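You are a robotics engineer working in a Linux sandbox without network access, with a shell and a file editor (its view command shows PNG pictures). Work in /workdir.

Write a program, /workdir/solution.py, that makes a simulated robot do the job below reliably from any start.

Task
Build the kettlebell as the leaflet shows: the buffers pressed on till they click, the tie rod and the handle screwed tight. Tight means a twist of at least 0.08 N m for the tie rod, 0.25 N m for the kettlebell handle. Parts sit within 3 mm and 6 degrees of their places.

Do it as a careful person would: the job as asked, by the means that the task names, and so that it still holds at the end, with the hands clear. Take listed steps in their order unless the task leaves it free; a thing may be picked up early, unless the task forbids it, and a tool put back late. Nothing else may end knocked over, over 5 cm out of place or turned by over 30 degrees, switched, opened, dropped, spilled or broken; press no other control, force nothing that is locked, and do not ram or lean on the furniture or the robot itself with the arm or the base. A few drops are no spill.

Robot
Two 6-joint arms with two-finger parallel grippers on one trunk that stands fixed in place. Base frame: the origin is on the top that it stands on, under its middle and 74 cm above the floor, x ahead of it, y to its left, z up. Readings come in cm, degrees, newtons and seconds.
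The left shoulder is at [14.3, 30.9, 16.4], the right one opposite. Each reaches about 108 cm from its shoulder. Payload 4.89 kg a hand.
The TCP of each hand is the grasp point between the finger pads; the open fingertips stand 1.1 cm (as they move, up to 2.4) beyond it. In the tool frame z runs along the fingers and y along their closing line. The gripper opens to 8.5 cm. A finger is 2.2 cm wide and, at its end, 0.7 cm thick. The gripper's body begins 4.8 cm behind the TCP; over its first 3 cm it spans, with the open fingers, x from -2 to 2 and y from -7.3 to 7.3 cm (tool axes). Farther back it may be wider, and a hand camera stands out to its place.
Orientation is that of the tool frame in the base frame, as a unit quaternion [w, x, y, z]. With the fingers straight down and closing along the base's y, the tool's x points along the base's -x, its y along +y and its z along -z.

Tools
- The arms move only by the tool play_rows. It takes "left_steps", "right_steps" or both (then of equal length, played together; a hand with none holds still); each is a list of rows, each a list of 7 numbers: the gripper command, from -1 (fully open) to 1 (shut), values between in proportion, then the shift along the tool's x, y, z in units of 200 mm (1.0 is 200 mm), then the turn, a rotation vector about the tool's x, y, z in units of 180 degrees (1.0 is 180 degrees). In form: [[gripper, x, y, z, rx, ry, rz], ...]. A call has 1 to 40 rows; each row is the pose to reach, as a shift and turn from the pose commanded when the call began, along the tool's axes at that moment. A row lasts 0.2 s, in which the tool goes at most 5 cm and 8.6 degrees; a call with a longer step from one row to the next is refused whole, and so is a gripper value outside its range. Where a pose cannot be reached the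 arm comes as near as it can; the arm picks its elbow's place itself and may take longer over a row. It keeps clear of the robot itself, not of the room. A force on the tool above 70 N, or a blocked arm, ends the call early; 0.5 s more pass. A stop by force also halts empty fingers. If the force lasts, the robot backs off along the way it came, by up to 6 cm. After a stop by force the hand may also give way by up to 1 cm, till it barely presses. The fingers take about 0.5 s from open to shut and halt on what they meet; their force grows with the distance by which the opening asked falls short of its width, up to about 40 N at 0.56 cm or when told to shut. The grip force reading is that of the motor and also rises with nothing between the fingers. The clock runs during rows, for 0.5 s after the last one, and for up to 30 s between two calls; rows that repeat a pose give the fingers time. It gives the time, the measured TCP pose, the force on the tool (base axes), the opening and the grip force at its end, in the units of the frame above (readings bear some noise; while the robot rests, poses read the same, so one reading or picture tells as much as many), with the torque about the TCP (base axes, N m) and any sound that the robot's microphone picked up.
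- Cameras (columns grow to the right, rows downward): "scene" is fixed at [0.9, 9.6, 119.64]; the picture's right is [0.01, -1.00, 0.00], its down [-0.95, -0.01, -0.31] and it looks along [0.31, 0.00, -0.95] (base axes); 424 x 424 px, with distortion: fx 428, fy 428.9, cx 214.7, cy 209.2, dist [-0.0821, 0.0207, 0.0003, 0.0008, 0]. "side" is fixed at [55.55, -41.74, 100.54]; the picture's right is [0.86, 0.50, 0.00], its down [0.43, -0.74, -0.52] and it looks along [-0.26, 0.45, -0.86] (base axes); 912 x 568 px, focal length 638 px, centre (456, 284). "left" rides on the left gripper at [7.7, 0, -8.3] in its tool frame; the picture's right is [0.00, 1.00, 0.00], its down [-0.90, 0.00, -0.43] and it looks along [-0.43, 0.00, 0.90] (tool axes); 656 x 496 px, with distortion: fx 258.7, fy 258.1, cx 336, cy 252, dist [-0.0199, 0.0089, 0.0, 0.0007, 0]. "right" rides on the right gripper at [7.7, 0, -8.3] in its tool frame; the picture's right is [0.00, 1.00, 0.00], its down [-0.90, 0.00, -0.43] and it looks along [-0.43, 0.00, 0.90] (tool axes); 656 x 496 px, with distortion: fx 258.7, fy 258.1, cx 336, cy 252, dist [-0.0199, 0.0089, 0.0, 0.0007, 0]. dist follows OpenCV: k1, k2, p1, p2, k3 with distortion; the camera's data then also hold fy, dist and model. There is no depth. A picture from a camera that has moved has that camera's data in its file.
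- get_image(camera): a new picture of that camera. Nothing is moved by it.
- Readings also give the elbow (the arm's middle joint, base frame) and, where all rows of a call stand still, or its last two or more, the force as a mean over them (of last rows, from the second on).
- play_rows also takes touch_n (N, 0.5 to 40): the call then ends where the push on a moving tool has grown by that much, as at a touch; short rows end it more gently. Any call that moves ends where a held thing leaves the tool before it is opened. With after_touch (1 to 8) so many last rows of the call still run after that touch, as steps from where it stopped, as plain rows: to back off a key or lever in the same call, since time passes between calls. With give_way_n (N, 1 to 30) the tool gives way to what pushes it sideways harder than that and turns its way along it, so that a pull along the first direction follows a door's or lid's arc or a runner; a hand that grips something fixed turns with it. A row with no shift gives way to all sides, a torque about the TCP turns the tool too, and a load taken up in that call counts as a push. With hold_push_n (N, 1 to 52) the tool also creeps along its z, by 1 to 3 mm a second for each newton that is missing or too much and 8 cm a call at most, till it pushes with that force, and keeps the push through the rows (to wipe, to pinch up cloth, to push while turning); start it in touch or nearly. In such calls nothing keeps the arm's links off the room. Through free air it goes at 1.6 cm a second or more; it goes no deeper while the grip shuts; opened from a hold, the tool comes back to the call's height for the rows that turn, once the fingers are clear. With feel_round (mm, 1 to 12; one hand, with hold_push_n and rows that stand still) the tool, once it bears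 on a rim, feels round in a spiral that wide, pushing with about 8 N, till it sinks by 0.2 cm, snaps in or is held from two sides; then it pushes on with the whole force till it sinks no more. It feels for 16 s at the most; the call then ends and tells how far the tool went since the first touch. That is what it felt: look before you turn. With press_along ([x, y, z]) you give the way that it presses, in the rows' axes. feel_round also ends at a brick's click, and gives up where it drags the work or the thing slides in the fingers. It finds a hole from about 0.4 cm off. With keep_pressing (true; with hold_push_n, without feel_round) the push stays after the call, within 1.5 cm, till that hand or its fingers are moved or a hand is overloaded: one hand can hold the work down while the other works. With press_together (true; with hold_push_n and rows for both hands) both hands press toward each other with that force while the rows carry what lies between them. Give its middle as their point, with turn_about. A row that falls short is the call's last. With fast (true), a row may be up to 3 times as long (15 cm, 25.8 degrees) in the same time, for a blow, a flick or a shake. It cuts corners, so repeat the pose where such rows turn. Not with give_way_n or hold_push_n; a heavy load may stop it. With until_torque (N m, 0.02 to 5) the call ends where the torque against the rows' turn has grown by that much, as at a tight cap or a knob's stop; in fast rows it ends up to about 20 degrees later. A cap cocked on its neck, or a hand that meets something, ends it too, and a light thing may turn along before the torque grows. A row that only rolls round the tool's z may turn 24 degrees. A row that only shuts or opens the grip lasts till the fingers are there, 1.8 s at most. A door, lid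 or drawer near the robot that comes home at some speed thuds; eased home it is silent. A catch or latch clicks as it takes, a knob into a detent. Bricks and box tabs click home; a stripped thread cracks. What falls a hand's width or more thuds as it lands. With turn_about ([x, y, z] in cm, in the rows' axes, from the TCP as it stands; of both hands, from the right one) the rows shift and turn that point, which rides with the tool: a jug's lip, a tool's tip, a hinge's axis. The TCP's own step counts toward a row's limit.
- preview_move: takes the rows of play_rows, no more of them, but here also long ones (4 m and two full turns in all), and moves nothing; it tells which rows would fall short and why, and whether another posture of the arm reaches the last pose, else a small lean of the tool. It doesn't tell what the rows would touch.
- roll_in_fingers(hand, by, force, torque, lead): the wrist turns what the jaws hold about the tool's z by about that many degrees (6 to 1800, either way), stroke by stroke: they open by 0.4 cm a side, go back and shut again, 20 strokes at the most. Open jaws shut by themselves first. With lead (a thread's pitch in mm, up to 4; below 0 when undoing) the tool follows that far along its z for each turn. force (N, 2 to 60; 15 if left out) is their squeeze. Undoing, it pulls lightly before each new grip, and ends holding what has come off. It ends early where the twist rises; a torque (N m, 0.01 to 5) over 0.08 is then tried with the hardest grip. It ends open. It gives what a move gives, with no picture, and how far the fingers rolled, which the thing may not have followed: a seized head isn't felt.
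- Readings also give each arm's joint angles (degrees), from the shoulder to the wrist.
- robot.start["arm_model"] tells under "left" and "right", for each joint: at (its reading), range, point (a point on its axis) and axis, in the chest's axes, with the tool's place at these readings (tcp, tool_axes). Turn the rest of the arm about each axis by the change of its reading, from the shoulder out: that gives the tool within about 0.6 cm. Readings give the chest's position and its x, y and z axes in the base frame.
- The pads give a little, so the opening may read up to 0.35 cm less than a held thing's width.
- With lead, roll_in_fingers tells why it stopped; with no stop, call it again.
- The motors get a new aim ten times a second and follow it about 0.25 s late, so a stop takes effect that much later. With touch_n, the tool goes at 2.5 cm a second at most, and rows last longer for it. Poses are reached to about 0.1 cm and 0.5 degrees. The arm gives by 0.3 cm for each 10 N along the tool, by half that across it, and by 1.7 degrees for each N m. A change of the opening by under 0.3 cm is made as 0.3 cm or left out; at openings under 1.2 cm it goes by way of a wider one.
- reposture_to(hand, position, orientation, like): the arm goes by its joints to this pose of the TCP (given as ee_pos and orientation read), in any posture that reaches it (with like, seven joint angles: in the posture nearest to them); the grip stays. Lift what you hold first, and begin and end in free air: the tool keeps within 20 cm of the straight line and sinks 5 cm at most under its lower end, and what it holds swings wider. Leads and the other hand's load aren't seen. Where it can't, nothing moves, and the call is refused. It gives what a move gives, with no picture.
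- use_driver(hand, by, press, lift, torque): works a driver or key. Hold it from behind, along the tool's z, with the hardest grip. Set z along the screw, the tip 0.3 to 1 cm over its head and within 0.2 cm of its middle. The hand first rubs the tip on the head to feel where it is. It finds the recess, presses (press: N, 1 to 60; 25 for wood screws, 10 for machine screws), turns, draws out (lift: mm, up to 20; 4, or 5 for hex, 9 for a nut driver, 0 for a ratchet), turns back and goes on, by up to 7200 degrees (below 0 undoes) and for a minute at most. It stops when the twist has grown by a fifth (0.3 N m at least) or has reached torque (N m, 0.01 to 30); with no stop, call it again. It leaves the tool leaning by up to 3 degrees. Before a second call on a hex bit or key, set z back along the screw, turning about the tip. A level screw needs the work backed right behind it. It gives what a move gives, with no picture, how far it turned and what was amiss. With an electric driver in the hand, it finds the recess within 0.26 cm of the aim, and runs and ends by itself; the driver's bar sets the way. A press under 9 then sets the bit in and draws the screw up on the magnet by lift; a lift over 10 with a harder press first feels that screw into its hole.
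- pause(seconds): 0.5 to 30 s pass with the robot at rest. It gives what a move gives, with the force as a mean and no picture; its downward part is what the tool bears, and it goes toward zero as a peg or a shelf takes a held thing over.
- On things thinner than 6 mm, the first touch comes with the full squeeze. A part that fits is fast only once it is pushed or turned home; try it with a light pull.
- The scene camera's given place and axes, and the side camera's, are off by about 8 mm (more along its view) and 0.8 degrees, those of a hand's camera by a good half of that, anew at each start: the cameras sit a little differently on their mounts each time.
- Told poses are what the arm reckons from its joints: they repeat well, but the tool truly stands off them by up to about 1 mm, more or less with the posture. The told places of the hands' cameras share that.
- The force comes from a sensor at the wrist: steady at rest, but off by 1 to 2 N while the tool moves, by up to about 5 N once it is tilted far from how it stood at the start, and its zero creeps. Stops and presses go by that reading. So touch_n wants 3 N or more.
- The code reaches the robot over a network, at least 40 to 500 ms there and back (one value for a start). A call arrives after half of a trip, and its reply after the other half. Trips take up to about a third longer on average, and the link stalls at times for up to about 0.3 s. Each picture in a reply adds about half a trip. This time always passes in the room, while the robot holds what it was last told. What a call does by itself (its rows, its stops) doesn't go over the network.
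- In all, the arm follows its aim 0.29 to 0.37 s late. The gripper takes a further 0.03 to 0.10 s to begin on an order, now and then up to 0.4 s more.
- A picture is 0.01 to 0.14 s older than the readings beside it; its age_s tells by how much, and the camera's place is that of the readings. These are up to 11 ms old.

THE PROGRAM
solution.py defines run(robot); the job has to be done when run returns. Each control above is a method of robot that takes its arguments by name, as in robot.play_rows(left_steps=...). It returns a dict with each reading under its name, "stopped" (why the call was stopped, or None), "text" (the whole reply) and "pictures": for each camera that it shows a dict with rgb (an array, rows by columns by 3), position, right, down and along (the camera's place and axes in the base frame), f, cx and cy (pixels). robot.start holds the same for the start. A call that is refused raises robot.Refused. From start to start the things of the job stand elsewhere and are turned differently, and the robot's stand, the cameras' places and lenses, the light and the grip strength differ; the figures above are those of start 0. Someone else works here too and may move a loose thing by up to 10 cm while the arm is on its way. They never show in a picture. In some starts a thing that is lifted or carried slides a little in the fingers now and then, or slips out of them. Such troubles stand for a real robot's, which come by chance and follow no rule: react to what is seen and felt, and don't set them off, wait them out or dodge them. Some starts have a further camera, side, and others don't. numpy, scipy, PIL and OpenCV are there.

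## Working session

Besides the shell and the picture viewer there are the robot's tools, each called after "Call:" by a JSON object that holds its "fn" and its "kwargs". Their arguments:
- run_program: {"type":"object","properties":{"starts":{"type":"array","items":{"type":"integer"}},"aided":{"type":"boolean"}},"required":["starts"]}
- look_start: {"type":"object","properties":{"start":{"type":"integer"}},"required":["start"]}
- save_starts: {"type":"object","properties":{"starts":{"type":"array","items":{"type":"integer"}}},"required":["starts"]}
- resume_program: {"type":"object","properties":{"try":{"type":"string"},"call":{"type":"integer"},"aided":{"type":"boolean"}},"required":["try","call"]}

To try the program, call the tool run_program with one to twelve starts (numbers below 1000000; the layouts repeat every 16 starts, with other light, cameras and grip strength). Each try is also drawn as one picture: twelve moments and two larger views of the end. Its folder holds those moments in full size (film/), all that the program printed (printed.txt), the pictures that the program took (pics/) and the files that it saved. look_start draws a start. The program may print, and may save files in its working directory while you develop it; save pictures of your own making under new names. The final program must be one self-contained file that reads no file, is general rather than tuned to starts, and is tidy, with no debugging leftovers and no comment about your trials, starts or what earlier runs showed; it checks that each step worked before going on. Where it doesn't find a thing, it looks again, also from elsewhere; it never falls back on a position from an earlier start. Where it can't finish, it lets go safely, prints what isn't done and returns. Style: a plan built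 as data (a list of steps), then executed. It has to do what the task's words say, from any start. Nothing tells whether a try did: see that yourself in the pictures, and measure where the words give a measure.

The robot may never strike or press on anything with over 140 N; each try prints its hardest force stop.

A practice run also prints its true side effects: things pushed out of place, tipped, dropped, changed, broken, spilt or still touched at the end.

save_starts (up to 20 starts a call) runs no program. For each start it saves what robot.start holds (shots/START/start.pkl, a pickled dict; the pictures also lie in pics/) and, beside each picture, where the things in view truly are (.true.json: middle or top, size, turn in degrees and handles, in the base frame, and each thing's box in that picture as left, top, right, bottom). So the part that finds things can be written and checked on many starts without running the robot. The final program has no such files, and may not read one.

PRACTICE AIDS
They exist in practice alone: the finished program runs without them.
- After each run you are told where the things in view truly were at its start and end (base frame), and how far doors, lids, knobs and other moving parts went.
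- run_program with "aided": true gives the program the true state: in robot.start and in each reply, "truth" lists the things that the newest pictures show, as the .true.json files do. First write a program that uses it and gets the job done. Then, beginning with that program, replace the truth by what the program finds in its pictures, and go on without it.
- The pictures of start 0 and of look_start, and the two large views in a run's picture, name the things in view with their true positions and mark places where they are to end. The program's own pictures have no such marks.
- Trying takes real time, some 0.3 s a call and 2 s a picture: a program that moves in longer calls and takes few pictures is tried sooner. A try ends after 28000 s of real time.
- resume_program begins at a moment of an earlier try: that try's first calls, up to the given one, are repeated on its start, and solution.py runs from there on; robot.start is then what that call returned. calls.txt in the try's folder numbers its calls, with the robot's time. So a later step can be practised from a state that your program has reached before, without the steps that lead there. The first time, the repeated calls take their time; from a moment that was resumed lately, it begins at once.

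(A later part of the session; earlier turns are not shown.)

View /workdir/dev/scenes.png

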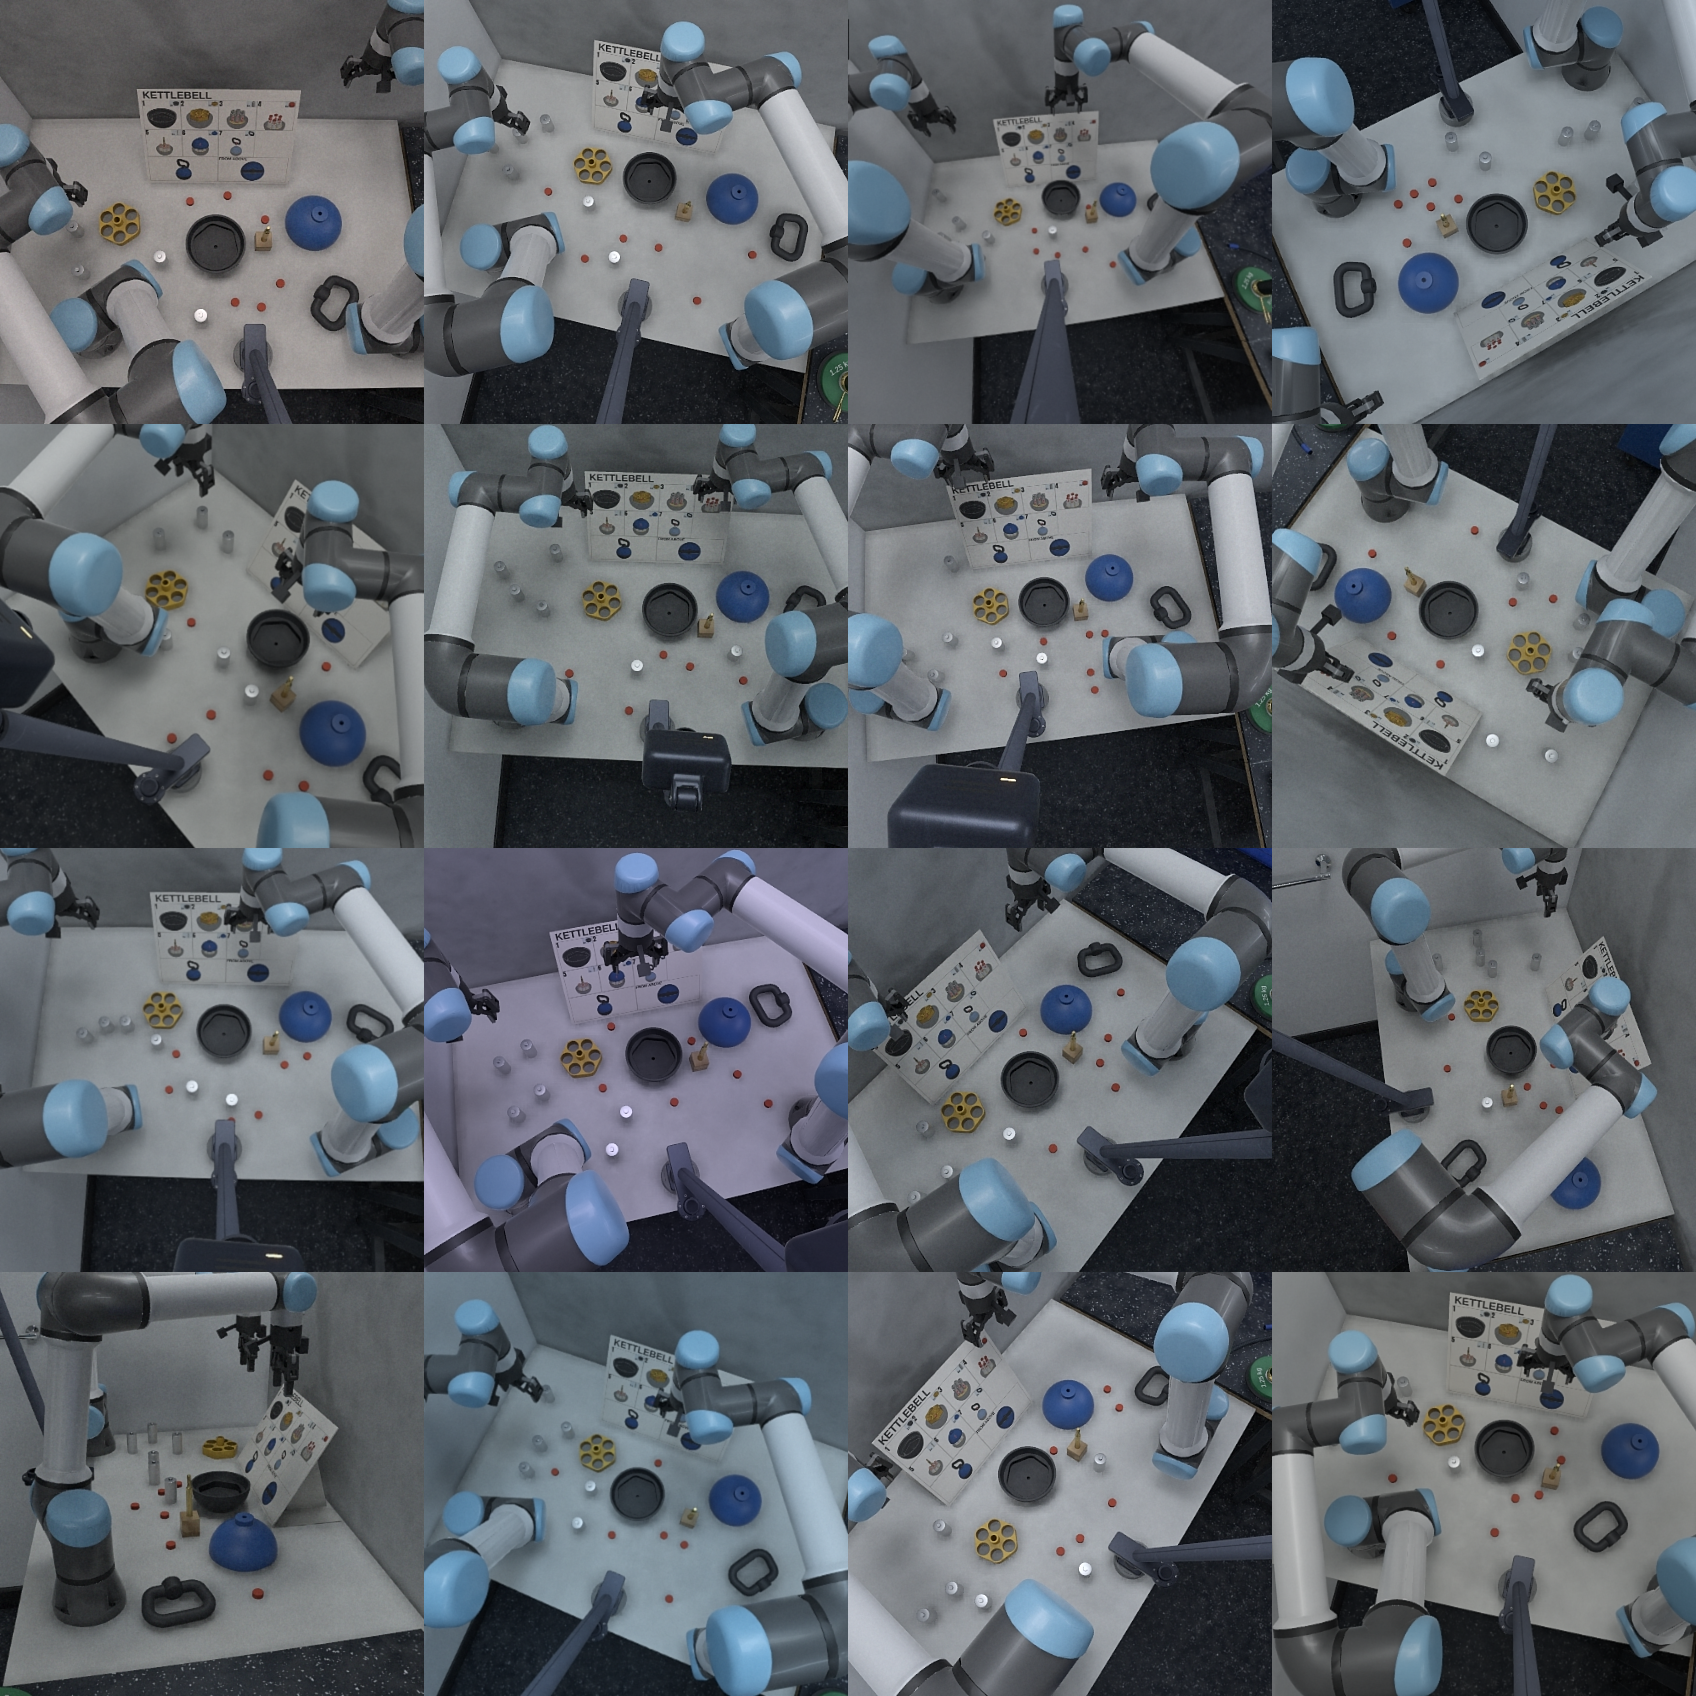

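View /workdir/dev/leaf0.png

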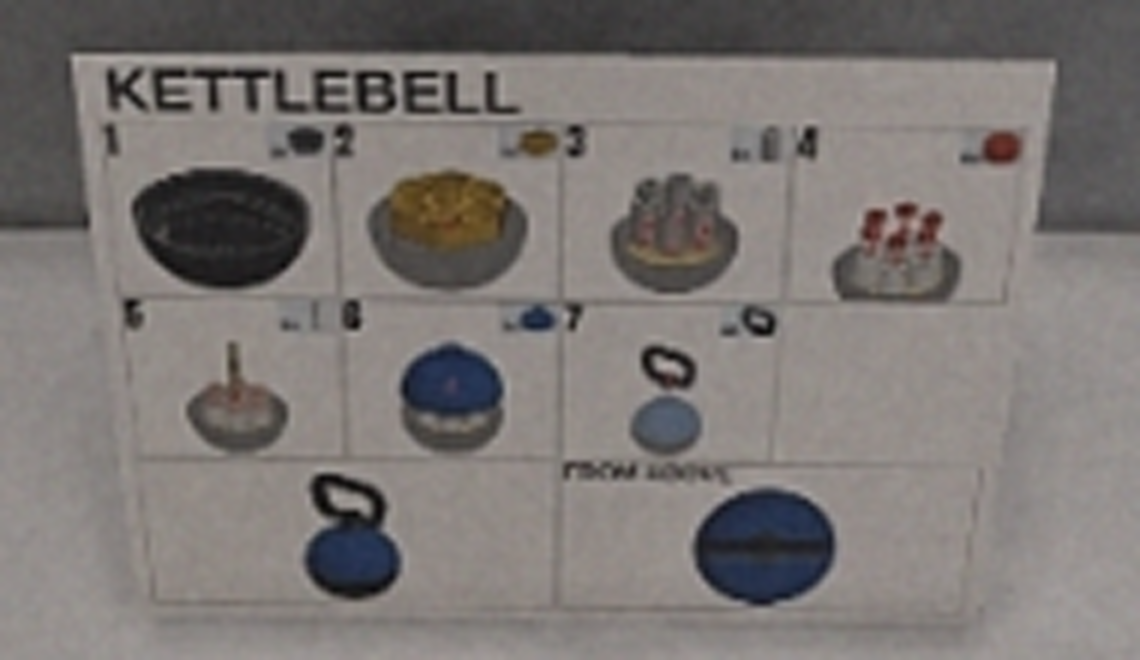

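```bash
cd /workdir; cat > dev/lay.py <<'E'
import json,glob,pickle,numpy as np
def things(i):
    T=[]
    for f in sorted(glob.glob(f'/workdir/shots/{i}/pics/*.true.json')):
        for t in json.load(open(f))['things']:
            if not any(u['name']==t['name'] and u.get('centre')==t.get('centre') for u in T): T.append(t)
    return T
if __name__=='__main__':
  for i in range(16):
    s=pickle.load(open(f'shots/{i}/start.pkl','rb'))
    print('==',i,s['left_ee_pos'],s['left_orientation'],s['right_ee_pos'],s['right_orientation'],s['chest position'], s['arm_model']['left']['point'][0], s['arm_model']['right']['point'][0])
    print('   cams',{c:(p['position'].tolist(),p['rgb'].shape,p['f']) for c,p in s['pictures'].items() if c in('scene','side')}, [ (p['rgb'].shape,p['f']) for c,p in s['pictures'].items() if c=='left'])
    T=things(i)
    for n in sorted(set(t['name'] for t in T)):
        L=[t for t in T if t['name']==n]
        print('  ',n,len(L),L[0]['size'],[(t['centre'][0],t['centre'][1])+((t['yaw'],t['tilt'],t['centre'][2]) if len(L)==1 else ()) for t in L], [k for k in L[0] if k not in('name','centre','size','yaw','tilt','foot_top_z','box')] or '')
E
python3 dev/lay.py
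```

```text
== 0 [32.97, 45.42, 27.89] [0.0, 0.001, 1.0, 0.0] [65.26, -28.15, 27.85] [-0.001, -0.001, 1.0, 0.0] [-0.02, -0.0, 16.4] [6.0, 42.0, 0.0] [6.0, -42.0, 0.0]
   cams {'scene': ([0.9, 9.6, 119.64], (424, 424, 3), 428.0), 'side': ([55.55, -41.74, 100.54], (568, 912, 3), 638.1)} [((496, 656, 3), 258.7)]
   kettlebell base 1 [16.4, 16.4, 6.6] [(28.9, 9.8, 11.0, 0, 3.3)] 
   rubber buffer 6 [2.4, 2.4, 1.2] [(43.0, 17.4), (19.0, -8.2), (37.5, -4.5), (12.5, -2.8), (13.8, 4.4), (44.9, 6.4)] 
   steel weight 6 [3.4, 3.4, 7.5] [(9.7, 13.5), (7.4, 28.4), (21.2, 46.7), (33.4, 49.7), (25.1, 24.8), (38.6, 56.5)] 
   tie rod 1 [1.5, 1.5, 15.9] [(30.5, -3.5, -90.0, 0, 8.2)] 
   top shell 1 [16.4, 16.4, 9.9] [(36.4, -18.4, -88.0, 0, 5.0)] 
   weight carrier 1 [12.3, 11.2, 5.6] [(35.7, 37.5, -114.0, 0, 2.8)] 
== 1 [36.83, 42.38, 27.24] [0.0, 0.0, 1.0, 0.0] [47.45, 1.63, 31.47] [0.0, 0.0, 1.0, 0.0] [0.0, 0.0, 16.41] [6.0, 42.0, 0.0] [6.0, -42.0, 0.0]
   cams {'scene': ([2.77, -0.72, 118.99], (424, 424, 3), 387.4), 'side': ([48.93, -68.77, 84.55], (568, 912, 3), 641.7)} [((496, 656, 3), 258.7)]
   kettlebell base 1 [16.4, 16.4, 6.6] [(38.0, 4.0, -75.0, 0, 3.3)] 
   rubber buffer 6 [2.4, 2.4, 1.2] [(28.2, 34.7), (10.3, 18.0), (18.9, 8.0), (18.5, -3.2), (5.4, -17.8), (22.6, -31.9)] 
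   steel weight 6 [3.4, 3.4, 7.5] [(38.5, 56.4), (49.5, 40.4), (26.7, 20.4), (43.7, 47.8), (31.0, 47.0), (12.2, 8.9)] 
   tie rod 1 [1.5, 1.5, 15.9] [(30.5, -8.5, -90.0, 0, 8.2)] 
   top shell 1 [16.4, 16.4, 9.9] [(38.5, -22.7, -119.0, 0, 5.0)] 
   weight carrier 1 [12.3, 11.2, 5.6] [(39.3, 22.7, -84.0, 0, 2.8)] 
== 2 [54.69, 35.04, 28.92] [0.0, 0.0, 1.0, 0.0] [54.9, -11.58, 31.96] [0.0, -0.001, 1.0, -0.001] [-0.01, 0.02, 16.41] [6.0, 42.0, 0.0] [6.0, -42.0, 0.0]
   cams {'scene': ([-9.29, -1.0, 83.48], (424, 424, 3), 211.5), 'side': ([26.8, -87.29, 84.76], (568, 912, 3), 604.6)} [((496, 656, 3), 258.7)]
   kettlebell base 1 [16.4, 16.4, 6.6] [(34.6, -6.9, -93.0, 0, 3.3)] 
   rubber buffer 6 [2.4, 2.4, 1.2] [(14.1, 5.9), (23.0, 5.8), (12.3, -13.7), (11.5, -2.4), (4.8, -23.3), (30.8, -18.6)] 
   steel weight 6 [3.4, 3.4, 7.5] [(29.1, 36.5), (13.9, 27.8), (21.3, 24.0), (20.1, -1.6), (23.0, 42.5), (43.9, 46.9)] 
   tie rod 1 [1.5, 1.5, 15.9] [(25.5, -18.5, -90.0, 0, 8.2)] 
   top shell 1 [16.4, 16.4, 9.9] [(32.2, -32.0, 93.0, 0, 5.0)] 
   weight carrier 1 [12.3, 11.2, 5.6] [(32.8, 16.5, 108.0, 0, 2.8)] 
== 3 [54.46, 13.5, 27.87] [0.0, 0.0, 1.0, 0.0] [59.84, -50.41, 34.64] [-0.001, 0.001, 1.0, 0.0] [-0.01, 0.01, 16.4] [6.0, 42.0, 0.0] [6.0, -42.0, 0.0]
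   cams {'scene': ([56.9, -19.86, 116.71], (424, 424, 3), 422.7), 'side': ([-5.2, 12.06, 116.77], (568, 912, 3), 610.5)} [((496, 656, 3), 258.7)]
   kettlebell base 1 [16.4, 16.4, 6.6] [(36.9, -6.6, -93.0, 0, 3.3)] 
   rubber buffer 6 [2.4, 2.4, 1.2] [(16.6, -16.4), (17.2, -22.5), (17.7, -27.8), (22.8, -20.0), (24.5, -12.0), (28.9, -30.4)] 
   steel weight 6 [3.4, 3.4, 7.5] [(25.5, 31.3), (19.2, -0.6), (25.2, 46.7), (9.4, -6.2), (23.5, 23.4), (45.8, 33.3)] 
   tie rod 1 [1.5, 1.5, 15.9] [(30.5, -18.5, -90.0, 0, 8.2)] 
   top shell 1 [16.4, 16.4, 9.9] [(41.5, -30.0, -90.0, 0, 5.0)] 
   weight carrier 1 [12.3, 11.2, 5.6] [(36.1, 12.5, -19.0, 0, 2.8)] 
== 4 [44.59, 46.97, 28.18] [0.002, 0.001, 1.0, 0.0] [38.53, 4.78, 31.91] [0.0, 0.0, 1.0, 0.0] [-0.01, -0.01, 16.39] [6.0, 42.0, 0.0] [6.0, -42.0, 0.0]
   cams {'scene': ([-9.3, -20.8, 116.27], (424, 424, 3), 473.3), 'side': ([43.06, 33.61, 116.18], (568, 912, 3), 586.8)} [((496, 656, 3), 258.7)]
   kettlebell base 1 [16.4, 16.4, 6.6] [(39.9, 8.2, -98.0, 0, 3.3)] 
   rubber buffer 6 [2.4, 2.4, 1.2] [(3.5, 7.5), (14.9, -14.5), (46.0, -4.8), (27.9, 28.7), (14.6, 5.6), (19.4, -21.9)] 
   steel weight 6 [3.4, 3.4, 7.5] [(52.3, 40.6), (18.6, 28.0), (37.9, 54.7), (52.8, 52.6), (26.5, 14.2), (24.7, 2.1)] 
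   tie rod 1 [1.5, 1.5, 15.9] [(30.5, -3.5, -90.0, 0, 8.2)] 
   top shell 1 [16.4, 16.4, 9.9] [(33.7, -17.9, -178.0, 0, 5.0)] 
   weight carrier 1 [12.3, 11.2, 5.6] [(29.0, 40.7, 97.0, 0, 2.8)] 
== 5 [49.76, 26.0, 34.41] [0.0, 0.001, 1.0, 0.0] [59.62, -13.76, 27.12] [-0.002, 0.0, 1.0, 0.001] [0.0, 0.03, 16.41] [6.0, 42.0, 0.0] [6.0, -42.0, 0.0]
   cams {'scene': ([-14.93, 6.17, 151.09], (424, 424, 3), 518.8), 'side': ([25.15, -82.83, 81.98], (568, 912, 3), 704.2)} [((496, 656, 3), 258.7)]
   kettlebell base 1 [16.4, 16.4, 6.6] [(34.8, -2.5, -2.0, 0, 3.3)] 
   rubber buffer 6 [2.4, 2.4, 1.2] [(15.6, 26.3), (5.5, 8.2), (22.4, -1.3), (15.6, -25.0), (19.2, -9.2), (23.3, -34.7)] 
   steel weight 6 [3.4, 3.4, 7.5] [(52.5, 32.8), (17.5, 6.4), (46.2, 49.1), (38.9, 43.7), (34.3, 35.2), (23.0, -22.0)] 
   tie rod 1 [1.5, 1.5, 15.9] [(30.5, -13.5, -90.0, 0, 8.2)] 
   top shell 1 [16.4, 16.4, 9.9] [(41.5, -25.0, -90.0, 0, 5.0)] 
   weight carrier 1 [12.3, 11.2, 5.6] [(38.3, 18.0, 16.0, 0, 2.8)] 
== 6 [55.48, 8.09, 35.3] [0.0, 0.0, 1.0, 0.0] [46.06, -32.01, 36.34] [0.0, 0.0, 1.0, 0.0] [0.0, 0.01, 16.4] [6.0, 42.0, 0.0] [6.0, -42.0, 0.0]
   cams {'scene': ([-5.33, -8.54, 115.34], (424, 424, 3), 359.4), 'side': ([47.63, -85.16, 71.22], (568, 912, 3), 579.1)} [((496, 656, 3), 258.7)]
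   kettlebell base 1 [16.4, 16.4, 6.6] [(29.4, -7.2, -91.0, 0, 3.3)] 
   rubber buffer 6 [2.4, 2.4, 1.2] [(9.0, 8.7), (18.2, -20.6), (17.8, -5.4), (0.2, -19.8), (17.9, -25.7), (5.9, -19.2)] 
   steel weight 6 [3.4, 3.4, 7.5] [(18.6, 38.9), (11.4, -4.4), (47.5, 22.3), (21.7, 24.2), (10.6, 29.3), (18.0, 9.0)] 
   tie rod 1 [1.5, 1.5, 15.9] [(25.5, -18.5, -90.0, 0, 8.2)] 
   top shell 1 [16.4, 16.4, 9.9] [(36.5, -30.0, -90.0, 0, 5.0)] 
   weight carrier 1 [12.3, 11.2, 5.6] [(31.6, 10.6, -180.0, 0, 2.8)] 
== 7 [37.7, 28.88, 28.15] [0.0, 0.0, 1.0, 0.0] [53.77, -15.6, 32.18] [0.0, 0.0, 1.0, 0.001] [-0.01, -0.0, 16.41] [6.0, 42.0, 0.0] [6.0, -42.0, 0.0]
   cams {'scene': ([47.18, 17.36, 110.48], (424, 424, 3), 394.1), 'side': ([-25.43, 12.1, 142.99], (568, 912, 3), 780.3)} [((496, 656, 3), 258.7)]
   kettlebell base 1 [16.4, 16.4, 6.6] [(27.6, -5.6, -85.0, 0, 3.3)] 
   rubber buffer 6 [2.4, 2.4, 1.2] [(15.4, 8.0), (41.2, -17.1), (8.6, 17.7), (41.2, -0.8), (1.4, -12.9), (23.1, -35.8)] 
   steel weight 6 [3.4, 3.4, 7.5] [(20.7, 30.6), (11.6, 27.7), (33.4, 7.0), (51.7, 21.9), (47.6, 36.8), (9.6, 7.7)] 
   tie rod 1 [1.5, 1.5, 15.9] [(25.5, -18.5, -90.0, 0, 8.2)] 
   top shell 1 [16.4, 16.4, 9.9] [(35.4, -30.6, -96.0, 0, 5.0)] 
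   weight carrier 1 [12.3, 11.2, 5.6] [(26.2, 19.1, -170.0, 0, 2.8)] 
== 8 [50.41, 37.25, 36.07] [0.0, 0.0, 1.0, 0.0] [55.78, -5.94, 25.65] [0.0, 0.001, 1.0, 0.0] [0.0, 0.02, 16.41] [6.0, 42.0, 0.0] [6.0, -42.0, 0.0]
   cams {'scene': ([-1.0, 1.06, 119.93], (424, 424, 3), 405.4), 'side': ([34.55, -92.14, 71.08], (568, 912, 3), 592.9)} [((496, 656, 3), 258.7)]
   kettlebell base 1 [16.4, 16.4, 6.6] [(33.8, 0.7, 22.0, 0, 3.3)] 
   rubber buffer 6 [2.4, 2.4, 1.2] [(16.7, 16.8), (25.1, -17.9), (27.9, -24.8), (7.8, -2.0), (27.8, 15.2), (9.9, -9.9)] 
   steel weight 6 [3.4, 3.4, 7.5] [(16.9, 9.6), (35.8, 36.5), (36.2, 30.2), (32.2, 42.9), (30.6, 20.6), (13.4, -1.8)] 
   tie rod 1 [1.5, 1.5, 15.9] [(30.5, -13.5, -90.0, 0, 8.2)] 
   top shell 1 [16.4, 16.4, 9.9] [(40.3, -24.4, -89.0, 0, 5.0)] 
   weight carrier 1 [12.3, 11.2, 5.6] [(41.5, 19.9, -91.0, 0, 2.8)] 
== 9 [39.02, 40.31, 35.26] [0.002, 0.0, 1.0, 0.0] [47.4, 1.87, 31.98] [0.001, 0.0, 1.0, 0.0] [-0.0, -0.01, 16.4] [6.0, 42.0, 0.0] [6.0, -42.0, 0.0]
   cams {'scene': ([-4.74, 13.5, 111.2], (424, 424, 3), 392.9), 'side': ([13.88, -82.21, 74.5], (568, 912, 3), 744.5)} [((496, 656, 3), 258.7)]
   kettlebell base 1 [16.4, 16.4, 6.6] [(34.1, -0.5, -167.0, 0, 3.3)] 
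   rubber buffer 6 [2.4, 2.4, 1.2] [(47.8, 9.7), (37.9, -13.5), (14.1, -30.4), (28.9, 15.8), (20.3, -3.7), (24.6, -24.1)] 
   steel weight 6 [3.4, 3.4, 7.5] [(30.2, 32.9), (40.8, 43.4), (44.4, 35.1), (10.0, 16.4), (25.4, 40.7), (19.1, 10.7)] 
   tie rod 1 [1.5, 1.5, 15.9] [(30.5, -13.5, -90.0, 0, 8.2)] 
   top shell 1 [16.4, 16.4, 9.9] [(41.5, -25.0, -90.0, 0, 5.0)] 
   weight carrier 1 [12.3, 11.2, 5.6] [(39.1, 20.4, -95.0, 0, 2.8)] 
== 10 [54.23, 14.51, 31.8] [0.0, 0.0, 1.0, 0.0] [52.15, -32.3, 29.35] [0.0, 0.001, 1.0, 0.0] [-0.01, 0.0, 16.41] [6.0, 42.0, 0.0] [6.0, -42.0, 0.0]
   cams {'scene': ([-3.0, 19.82, 117.54], (424, 424, 3), 422.9), 'side': ([30.11, -14.88, 158.41], (568, 912, 3), 746.4)} [((496, 656, 3), 258.7)]
   kettlebell base 1 [16.4, 16.4, 6.6] [(28.6, -3.3, 17.0, 0, 3.3)] 
   rubber buffer 6 [2.4, 2.4, 1.2] [(41.7, -14.3), (11.8, 6.7), (17.4, -21.7), (9.2, -18.5), (20.5, -29.7), (27.1, -45.1)] 
   steel weight 6 [3.4, 3.4, 7.5] [(20.7, 34.2), (22.5, 11.9), (41.8, 25.7), (30.1, 39.9), (28.2, 29.9), (15.8, 24.0)] 
   tie rod 1 [1.5, 1.5, 15.9] [(25.5, -18.5, -90.0, 0, 8.2)] 
   top shell 1 [16.4, 16.4, 9.9] [(36.3, -28.6, -90.0, 0, 5.0)] 
   weight carrier 1 [12.3, 11.2, 5.6] [(37.9, 15.5, -83.0, 0, 2.8)] 
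== 11 [52.9, 50.18, 26.15] [-0.001, 0.0, 1.0, -0.001] [47.44, -1.28, 28.88] [0.0, 0.0, 1.0, 0.0] [0.0, 0.02, 16.41] [6.0, 42.0, 0.0] [6.0, -42.0, 0.0]
   cams {'scene': ([17.44, -31.49, 117.56], (424, 424, 3), 369.7), 'side': ([-5.06, -87.92, 54.82], (568, 912, 3), 755.7)} [((496, 656, 3), 258.7)]
   kettlebell base 1 [16.4, 16.4, 6.6] [(34.4, 11.2, 175.0, 0, 3.3)] 
   rubber buffer 6 [2.4, 2.4, 1.2] [(12.7, 10.9), (45.5, -10.4), (17.4, 29.5), (40.9, -7.8), (37.3, -0.7), (48.1, 5.0)] 
   steel weight 6 [3.4, 3.4, 7.5] [(16.3, 51.1), (35.4, 44.0), (32.7, 58.6), (32.0, 49.8), (51.5, 43.7), (23.0, -4.5)] 
   tie rod 1 [1.5, 1.5, 15.9] [(30.5, -3.5, -90.0, 0, 8.2)] 
   top shell 1 [16.4, 16.4, 9.9] [(43.8, -32.4, 112.0, 0, 5.0)] 
   weight carrier 1 [12.3, 11.2, 5.6] [(28.5, 31.2, -73.0, 0, 2.8)] 
== 12 [55.39, 25.07, 31.47] [0.0, 0.0, 1.0, 0.0] [54.95, -11.36, 34.59] [0.0, 0.0, 1.0, 0.0] [0.0, 0.0, 16.4] [6.0, 42.0, 0.0] [6.0, -42.0, 0.0]
   cams {'scene': ([14.43, -128.48, 68.67], (424, 424, 3), 518.8), 'side': ([4.98, 11.44, 114.9], (568, 912, 3), 771.1)} [((496, 656, 3), 258.7)]
   kettlebell base 1 [16.4, 16.4, 6.6] [(41.0, -5.6, -90.0, 0, 3.3)] 
   rubber buffer 6 [2.4, 2.4, 1.2] [(25.1, -9.6), (25.0, -24.3), (25.7, 3.9), (31.1, 8.0), (40.7, -46.1), (17.6, -3.3)] 
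   steel weight 6 [3.4, 3.4, 7.5] [(19.1, 36.2), (26.7, 44.4), (24.8, 18.4), (34.1, 33.0), (24.3, 11.0), (27.8, -1.4)] 
   tie rod 1 [1.5, 1.5, 15.9] [(30.5, -18.5, -90.0, 0, 8.2)] 
   top shell 1 [16.4, 16.4, 9.9] [(41.5, -30.0, -90.0, 0, 5.0)] 
   weight carrier 1 [12.3, 11.2, 5.6] [(48.6, 31.1, -175.0, 0, 2.8)] 
== 13 [39.75, 39.59, 28.87] [0.0, 0.0, 1.0, 0.0] [47.4, -2.07, 29.45] [0.0, -0.001, 1.0, 0.0] [-0.02, -0.01, 16.41] [6.0, 42.0, 0.0] [6.0, -42.0, 0.0]
   cams {'scene': ([6.18, -7.45, 114.29], (424, 424, 3), 371.4), 'side': ([53.19, -81.26, 65.68], (568, 912, 3), 610.4)} [((496, 656, 3), 258.7)]
   kettlebell base 1 [16.4, 16.4, 6.6] [(31.1, 3.6, 89.0, 0, 3.3)] 
   rubber buffer 6 [2.4, 2.4, 1.2] [(29.2, 31.5), (17.4, 6.6), (6.4, -16.3), (23.2, -8.2), (22.8, -15.0), (44.3, 1.7)] 
   steel weight 6 [3.4, 3.4, 7.5] [(42.9, 32.6), (52.6, 44.7), (35.4, 39.2), (28.0, 17.7), (25.9, 39.0), (16.3, 16.7)] 
   tie rod 1 [1.5, 1.5, 15.9] [(30.5, -13.5, -90.0, 0, 8.2)] 
   top shell 1 [16.4, 16.4, 9.9] [(41.5, -25.0, -90.0, 0, 5.0)] 
   weight carrier 1 [12.3, 11.2, 5.6] [(40.0, 21.1, 86.0, 0, 2.8)] 
== 14 [56.56, 25.43, 27.93] [0.0, 0.0, 1.0, 0.0] [61.95, -23.8, 28.46] [0.0, 0.0, 1.0, 0.0] [-0.01, -0.0, 16.4] [6.0, 42.0, 0.0] [6.0, -42.0, 0.0]
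   cams {'scene': ([6.15, 22.74, 109.9], (424, 424, 3), 402.5), 'side': ([42.27, -136.76, 133.65], (568, 912, 3), 780.3)} [((496, 656, 3), 258.7)]
   kettlebell base 1 [16.4, 16.4, 6.6] [(37.3, -3.2, 177.0, 0, 3.3)] 
   rubber buffer 6 [2.4, 2.4, 1.2] [(17.7, 8.8), (36.7, -15.0), (15.2, 2.8), (27.9, -38.7), (13.3, -11.1), (34.6, -42.3)] 
   steel weight 6 [3.4, 3.4, 7.5] [(36.7, 42.9), (34.9, 33.4), (26.5, 31.5), (48.1, 22.5), (9.1, 9.8), (22.5, -18.3)] 
   tie rod 1 [1.5, 1.5, 15.9] [(30.5, -18.5, -90.0, 0, 8.2)] 
   top shell 1 [16.4, 16.4, 9.9] [(41.5, -30.0, -90.0, 0, 5.0)] 
   weight carrier 1 [12.3, 11.2, 5.6] [(34.0, 16.7, 12.0, 0, 2.8)] 
== 15 [30.04, 36.76, 27.7] [0.001, 0.0, 1.0, 0.0] [47.39, 3.62, 28.37] [0.001, 0.0, 1.0, 0.001] [-0.01, -0.02, 16.41] [6.0, 42.0, 0.0] [6.0, -42.0, 0.0]
   cams {'scene': ([-2.08, 7.33, 119.18], (424, 424, 3), 429.8), 'side': ([28.04, 46.94, 153.08], (568, 912, 3), 776.7)} [((496, 656, 3), 258.7)]
   kettlebell base 1 [16.4, 16.4, 6.6] [(35.3, 10.7, -90.0, 0, 3.3)] 
   rubber buffer 6 [2.4, 2.4, 1.2] [(21.9, 40.1), (37.1, -5.6), (45.4, -2.3), (25.8, -1.3), (23.5, 5.0), (13.0, 8.7)] 
   steel weight 6 [3.4, 3.4, 7.5] [(37.2, 52.2), (15.4, 30.6), (29.4, 60.2), (44.1, 58.8), (48.7, 43.0), (28.6, 23.3)] 
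   tie rod 1 [1.5, 1.5, 15.9] [(30.5, -3.5, -90.0, 0, 8.2)] 
   top shell 1 [16.4, 16.4, 9.9] [(43.6, -24.4, 122.0, 0, 5.0)] 
   weight carrier 1 [12.3, 11.2, 5.6] [(40.2, 29.4, -65.0, 0, 2.8)] 
```

Call:
{"fn": "look_start", "kwargs": {"start": 12}}

```text
t: 0.0
left_ee_pos: [55.39, 25.07, 31.47]
left_orientation: [0.0, 0.0, 1.0, 0.0]
left_force: [0.0, 0.0, 0.0]
left_torque: [0.0, 0.0, 0.0]
left_width: 8.52
left_grip_force: 0.0
left_joint angles: [4.1, 1.9, 0.0, 92.8, 94.7, 90.0, 4.0]
left_elbow: [7.29, 41.2, 58.91]
right_ee_pos: [54.95, -11.36, 34.59]
right_orientation: [0.0, 0.0, 1.0, 0.0]
right_force: [0.0, 0.0, 0.0]
right_torque: [0.0, 0.0, 0.0]
right_width: 8.52
right_grip_force: 0.0
right_joint angles: [18.6, 9.4, 0.0, 79.9, 89.3, 90.0, 18.6]
right_elbow: [12.39, -39.09, 58.29]
chest position: [0.0, 0.0, 16.4]
chest axes: [[1.0, 0.0, 0.0], [0.0, 1.0, 0.0], [0.0, 0.0, 1.0]]
pictures: runs/002_start12/pics/000_scene.png, runs/002_start12/pics/000_right.png, runs/002_start12/pics/000_left.png, runs/002_start12/pics/000_side.png
```

```bash
cd /workdir; python3 -c "
import cv2, numpy as np
ims=[cv2.imread(f'shots/{i}/pics/000_side.png') for i in range(16)]
ims=[cv2.resize(i,(608,379)) for i in ims]
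cv2.imwrite('dev/sides.png',np.vstack([np.hstack(ims[r*3:r*3+3]) for r in range(5)]))
ims=[cv2.imread(f'shots/{i}/pics/000_{c}.png') for i in range(1,7) for c in ('right','left')]
cv2.imwrite('dev/hands.png',np.vstack([np.hstack(ims[r*3:r*3+3]) for r in range(4)]))
"
```

```text
(no output)
```

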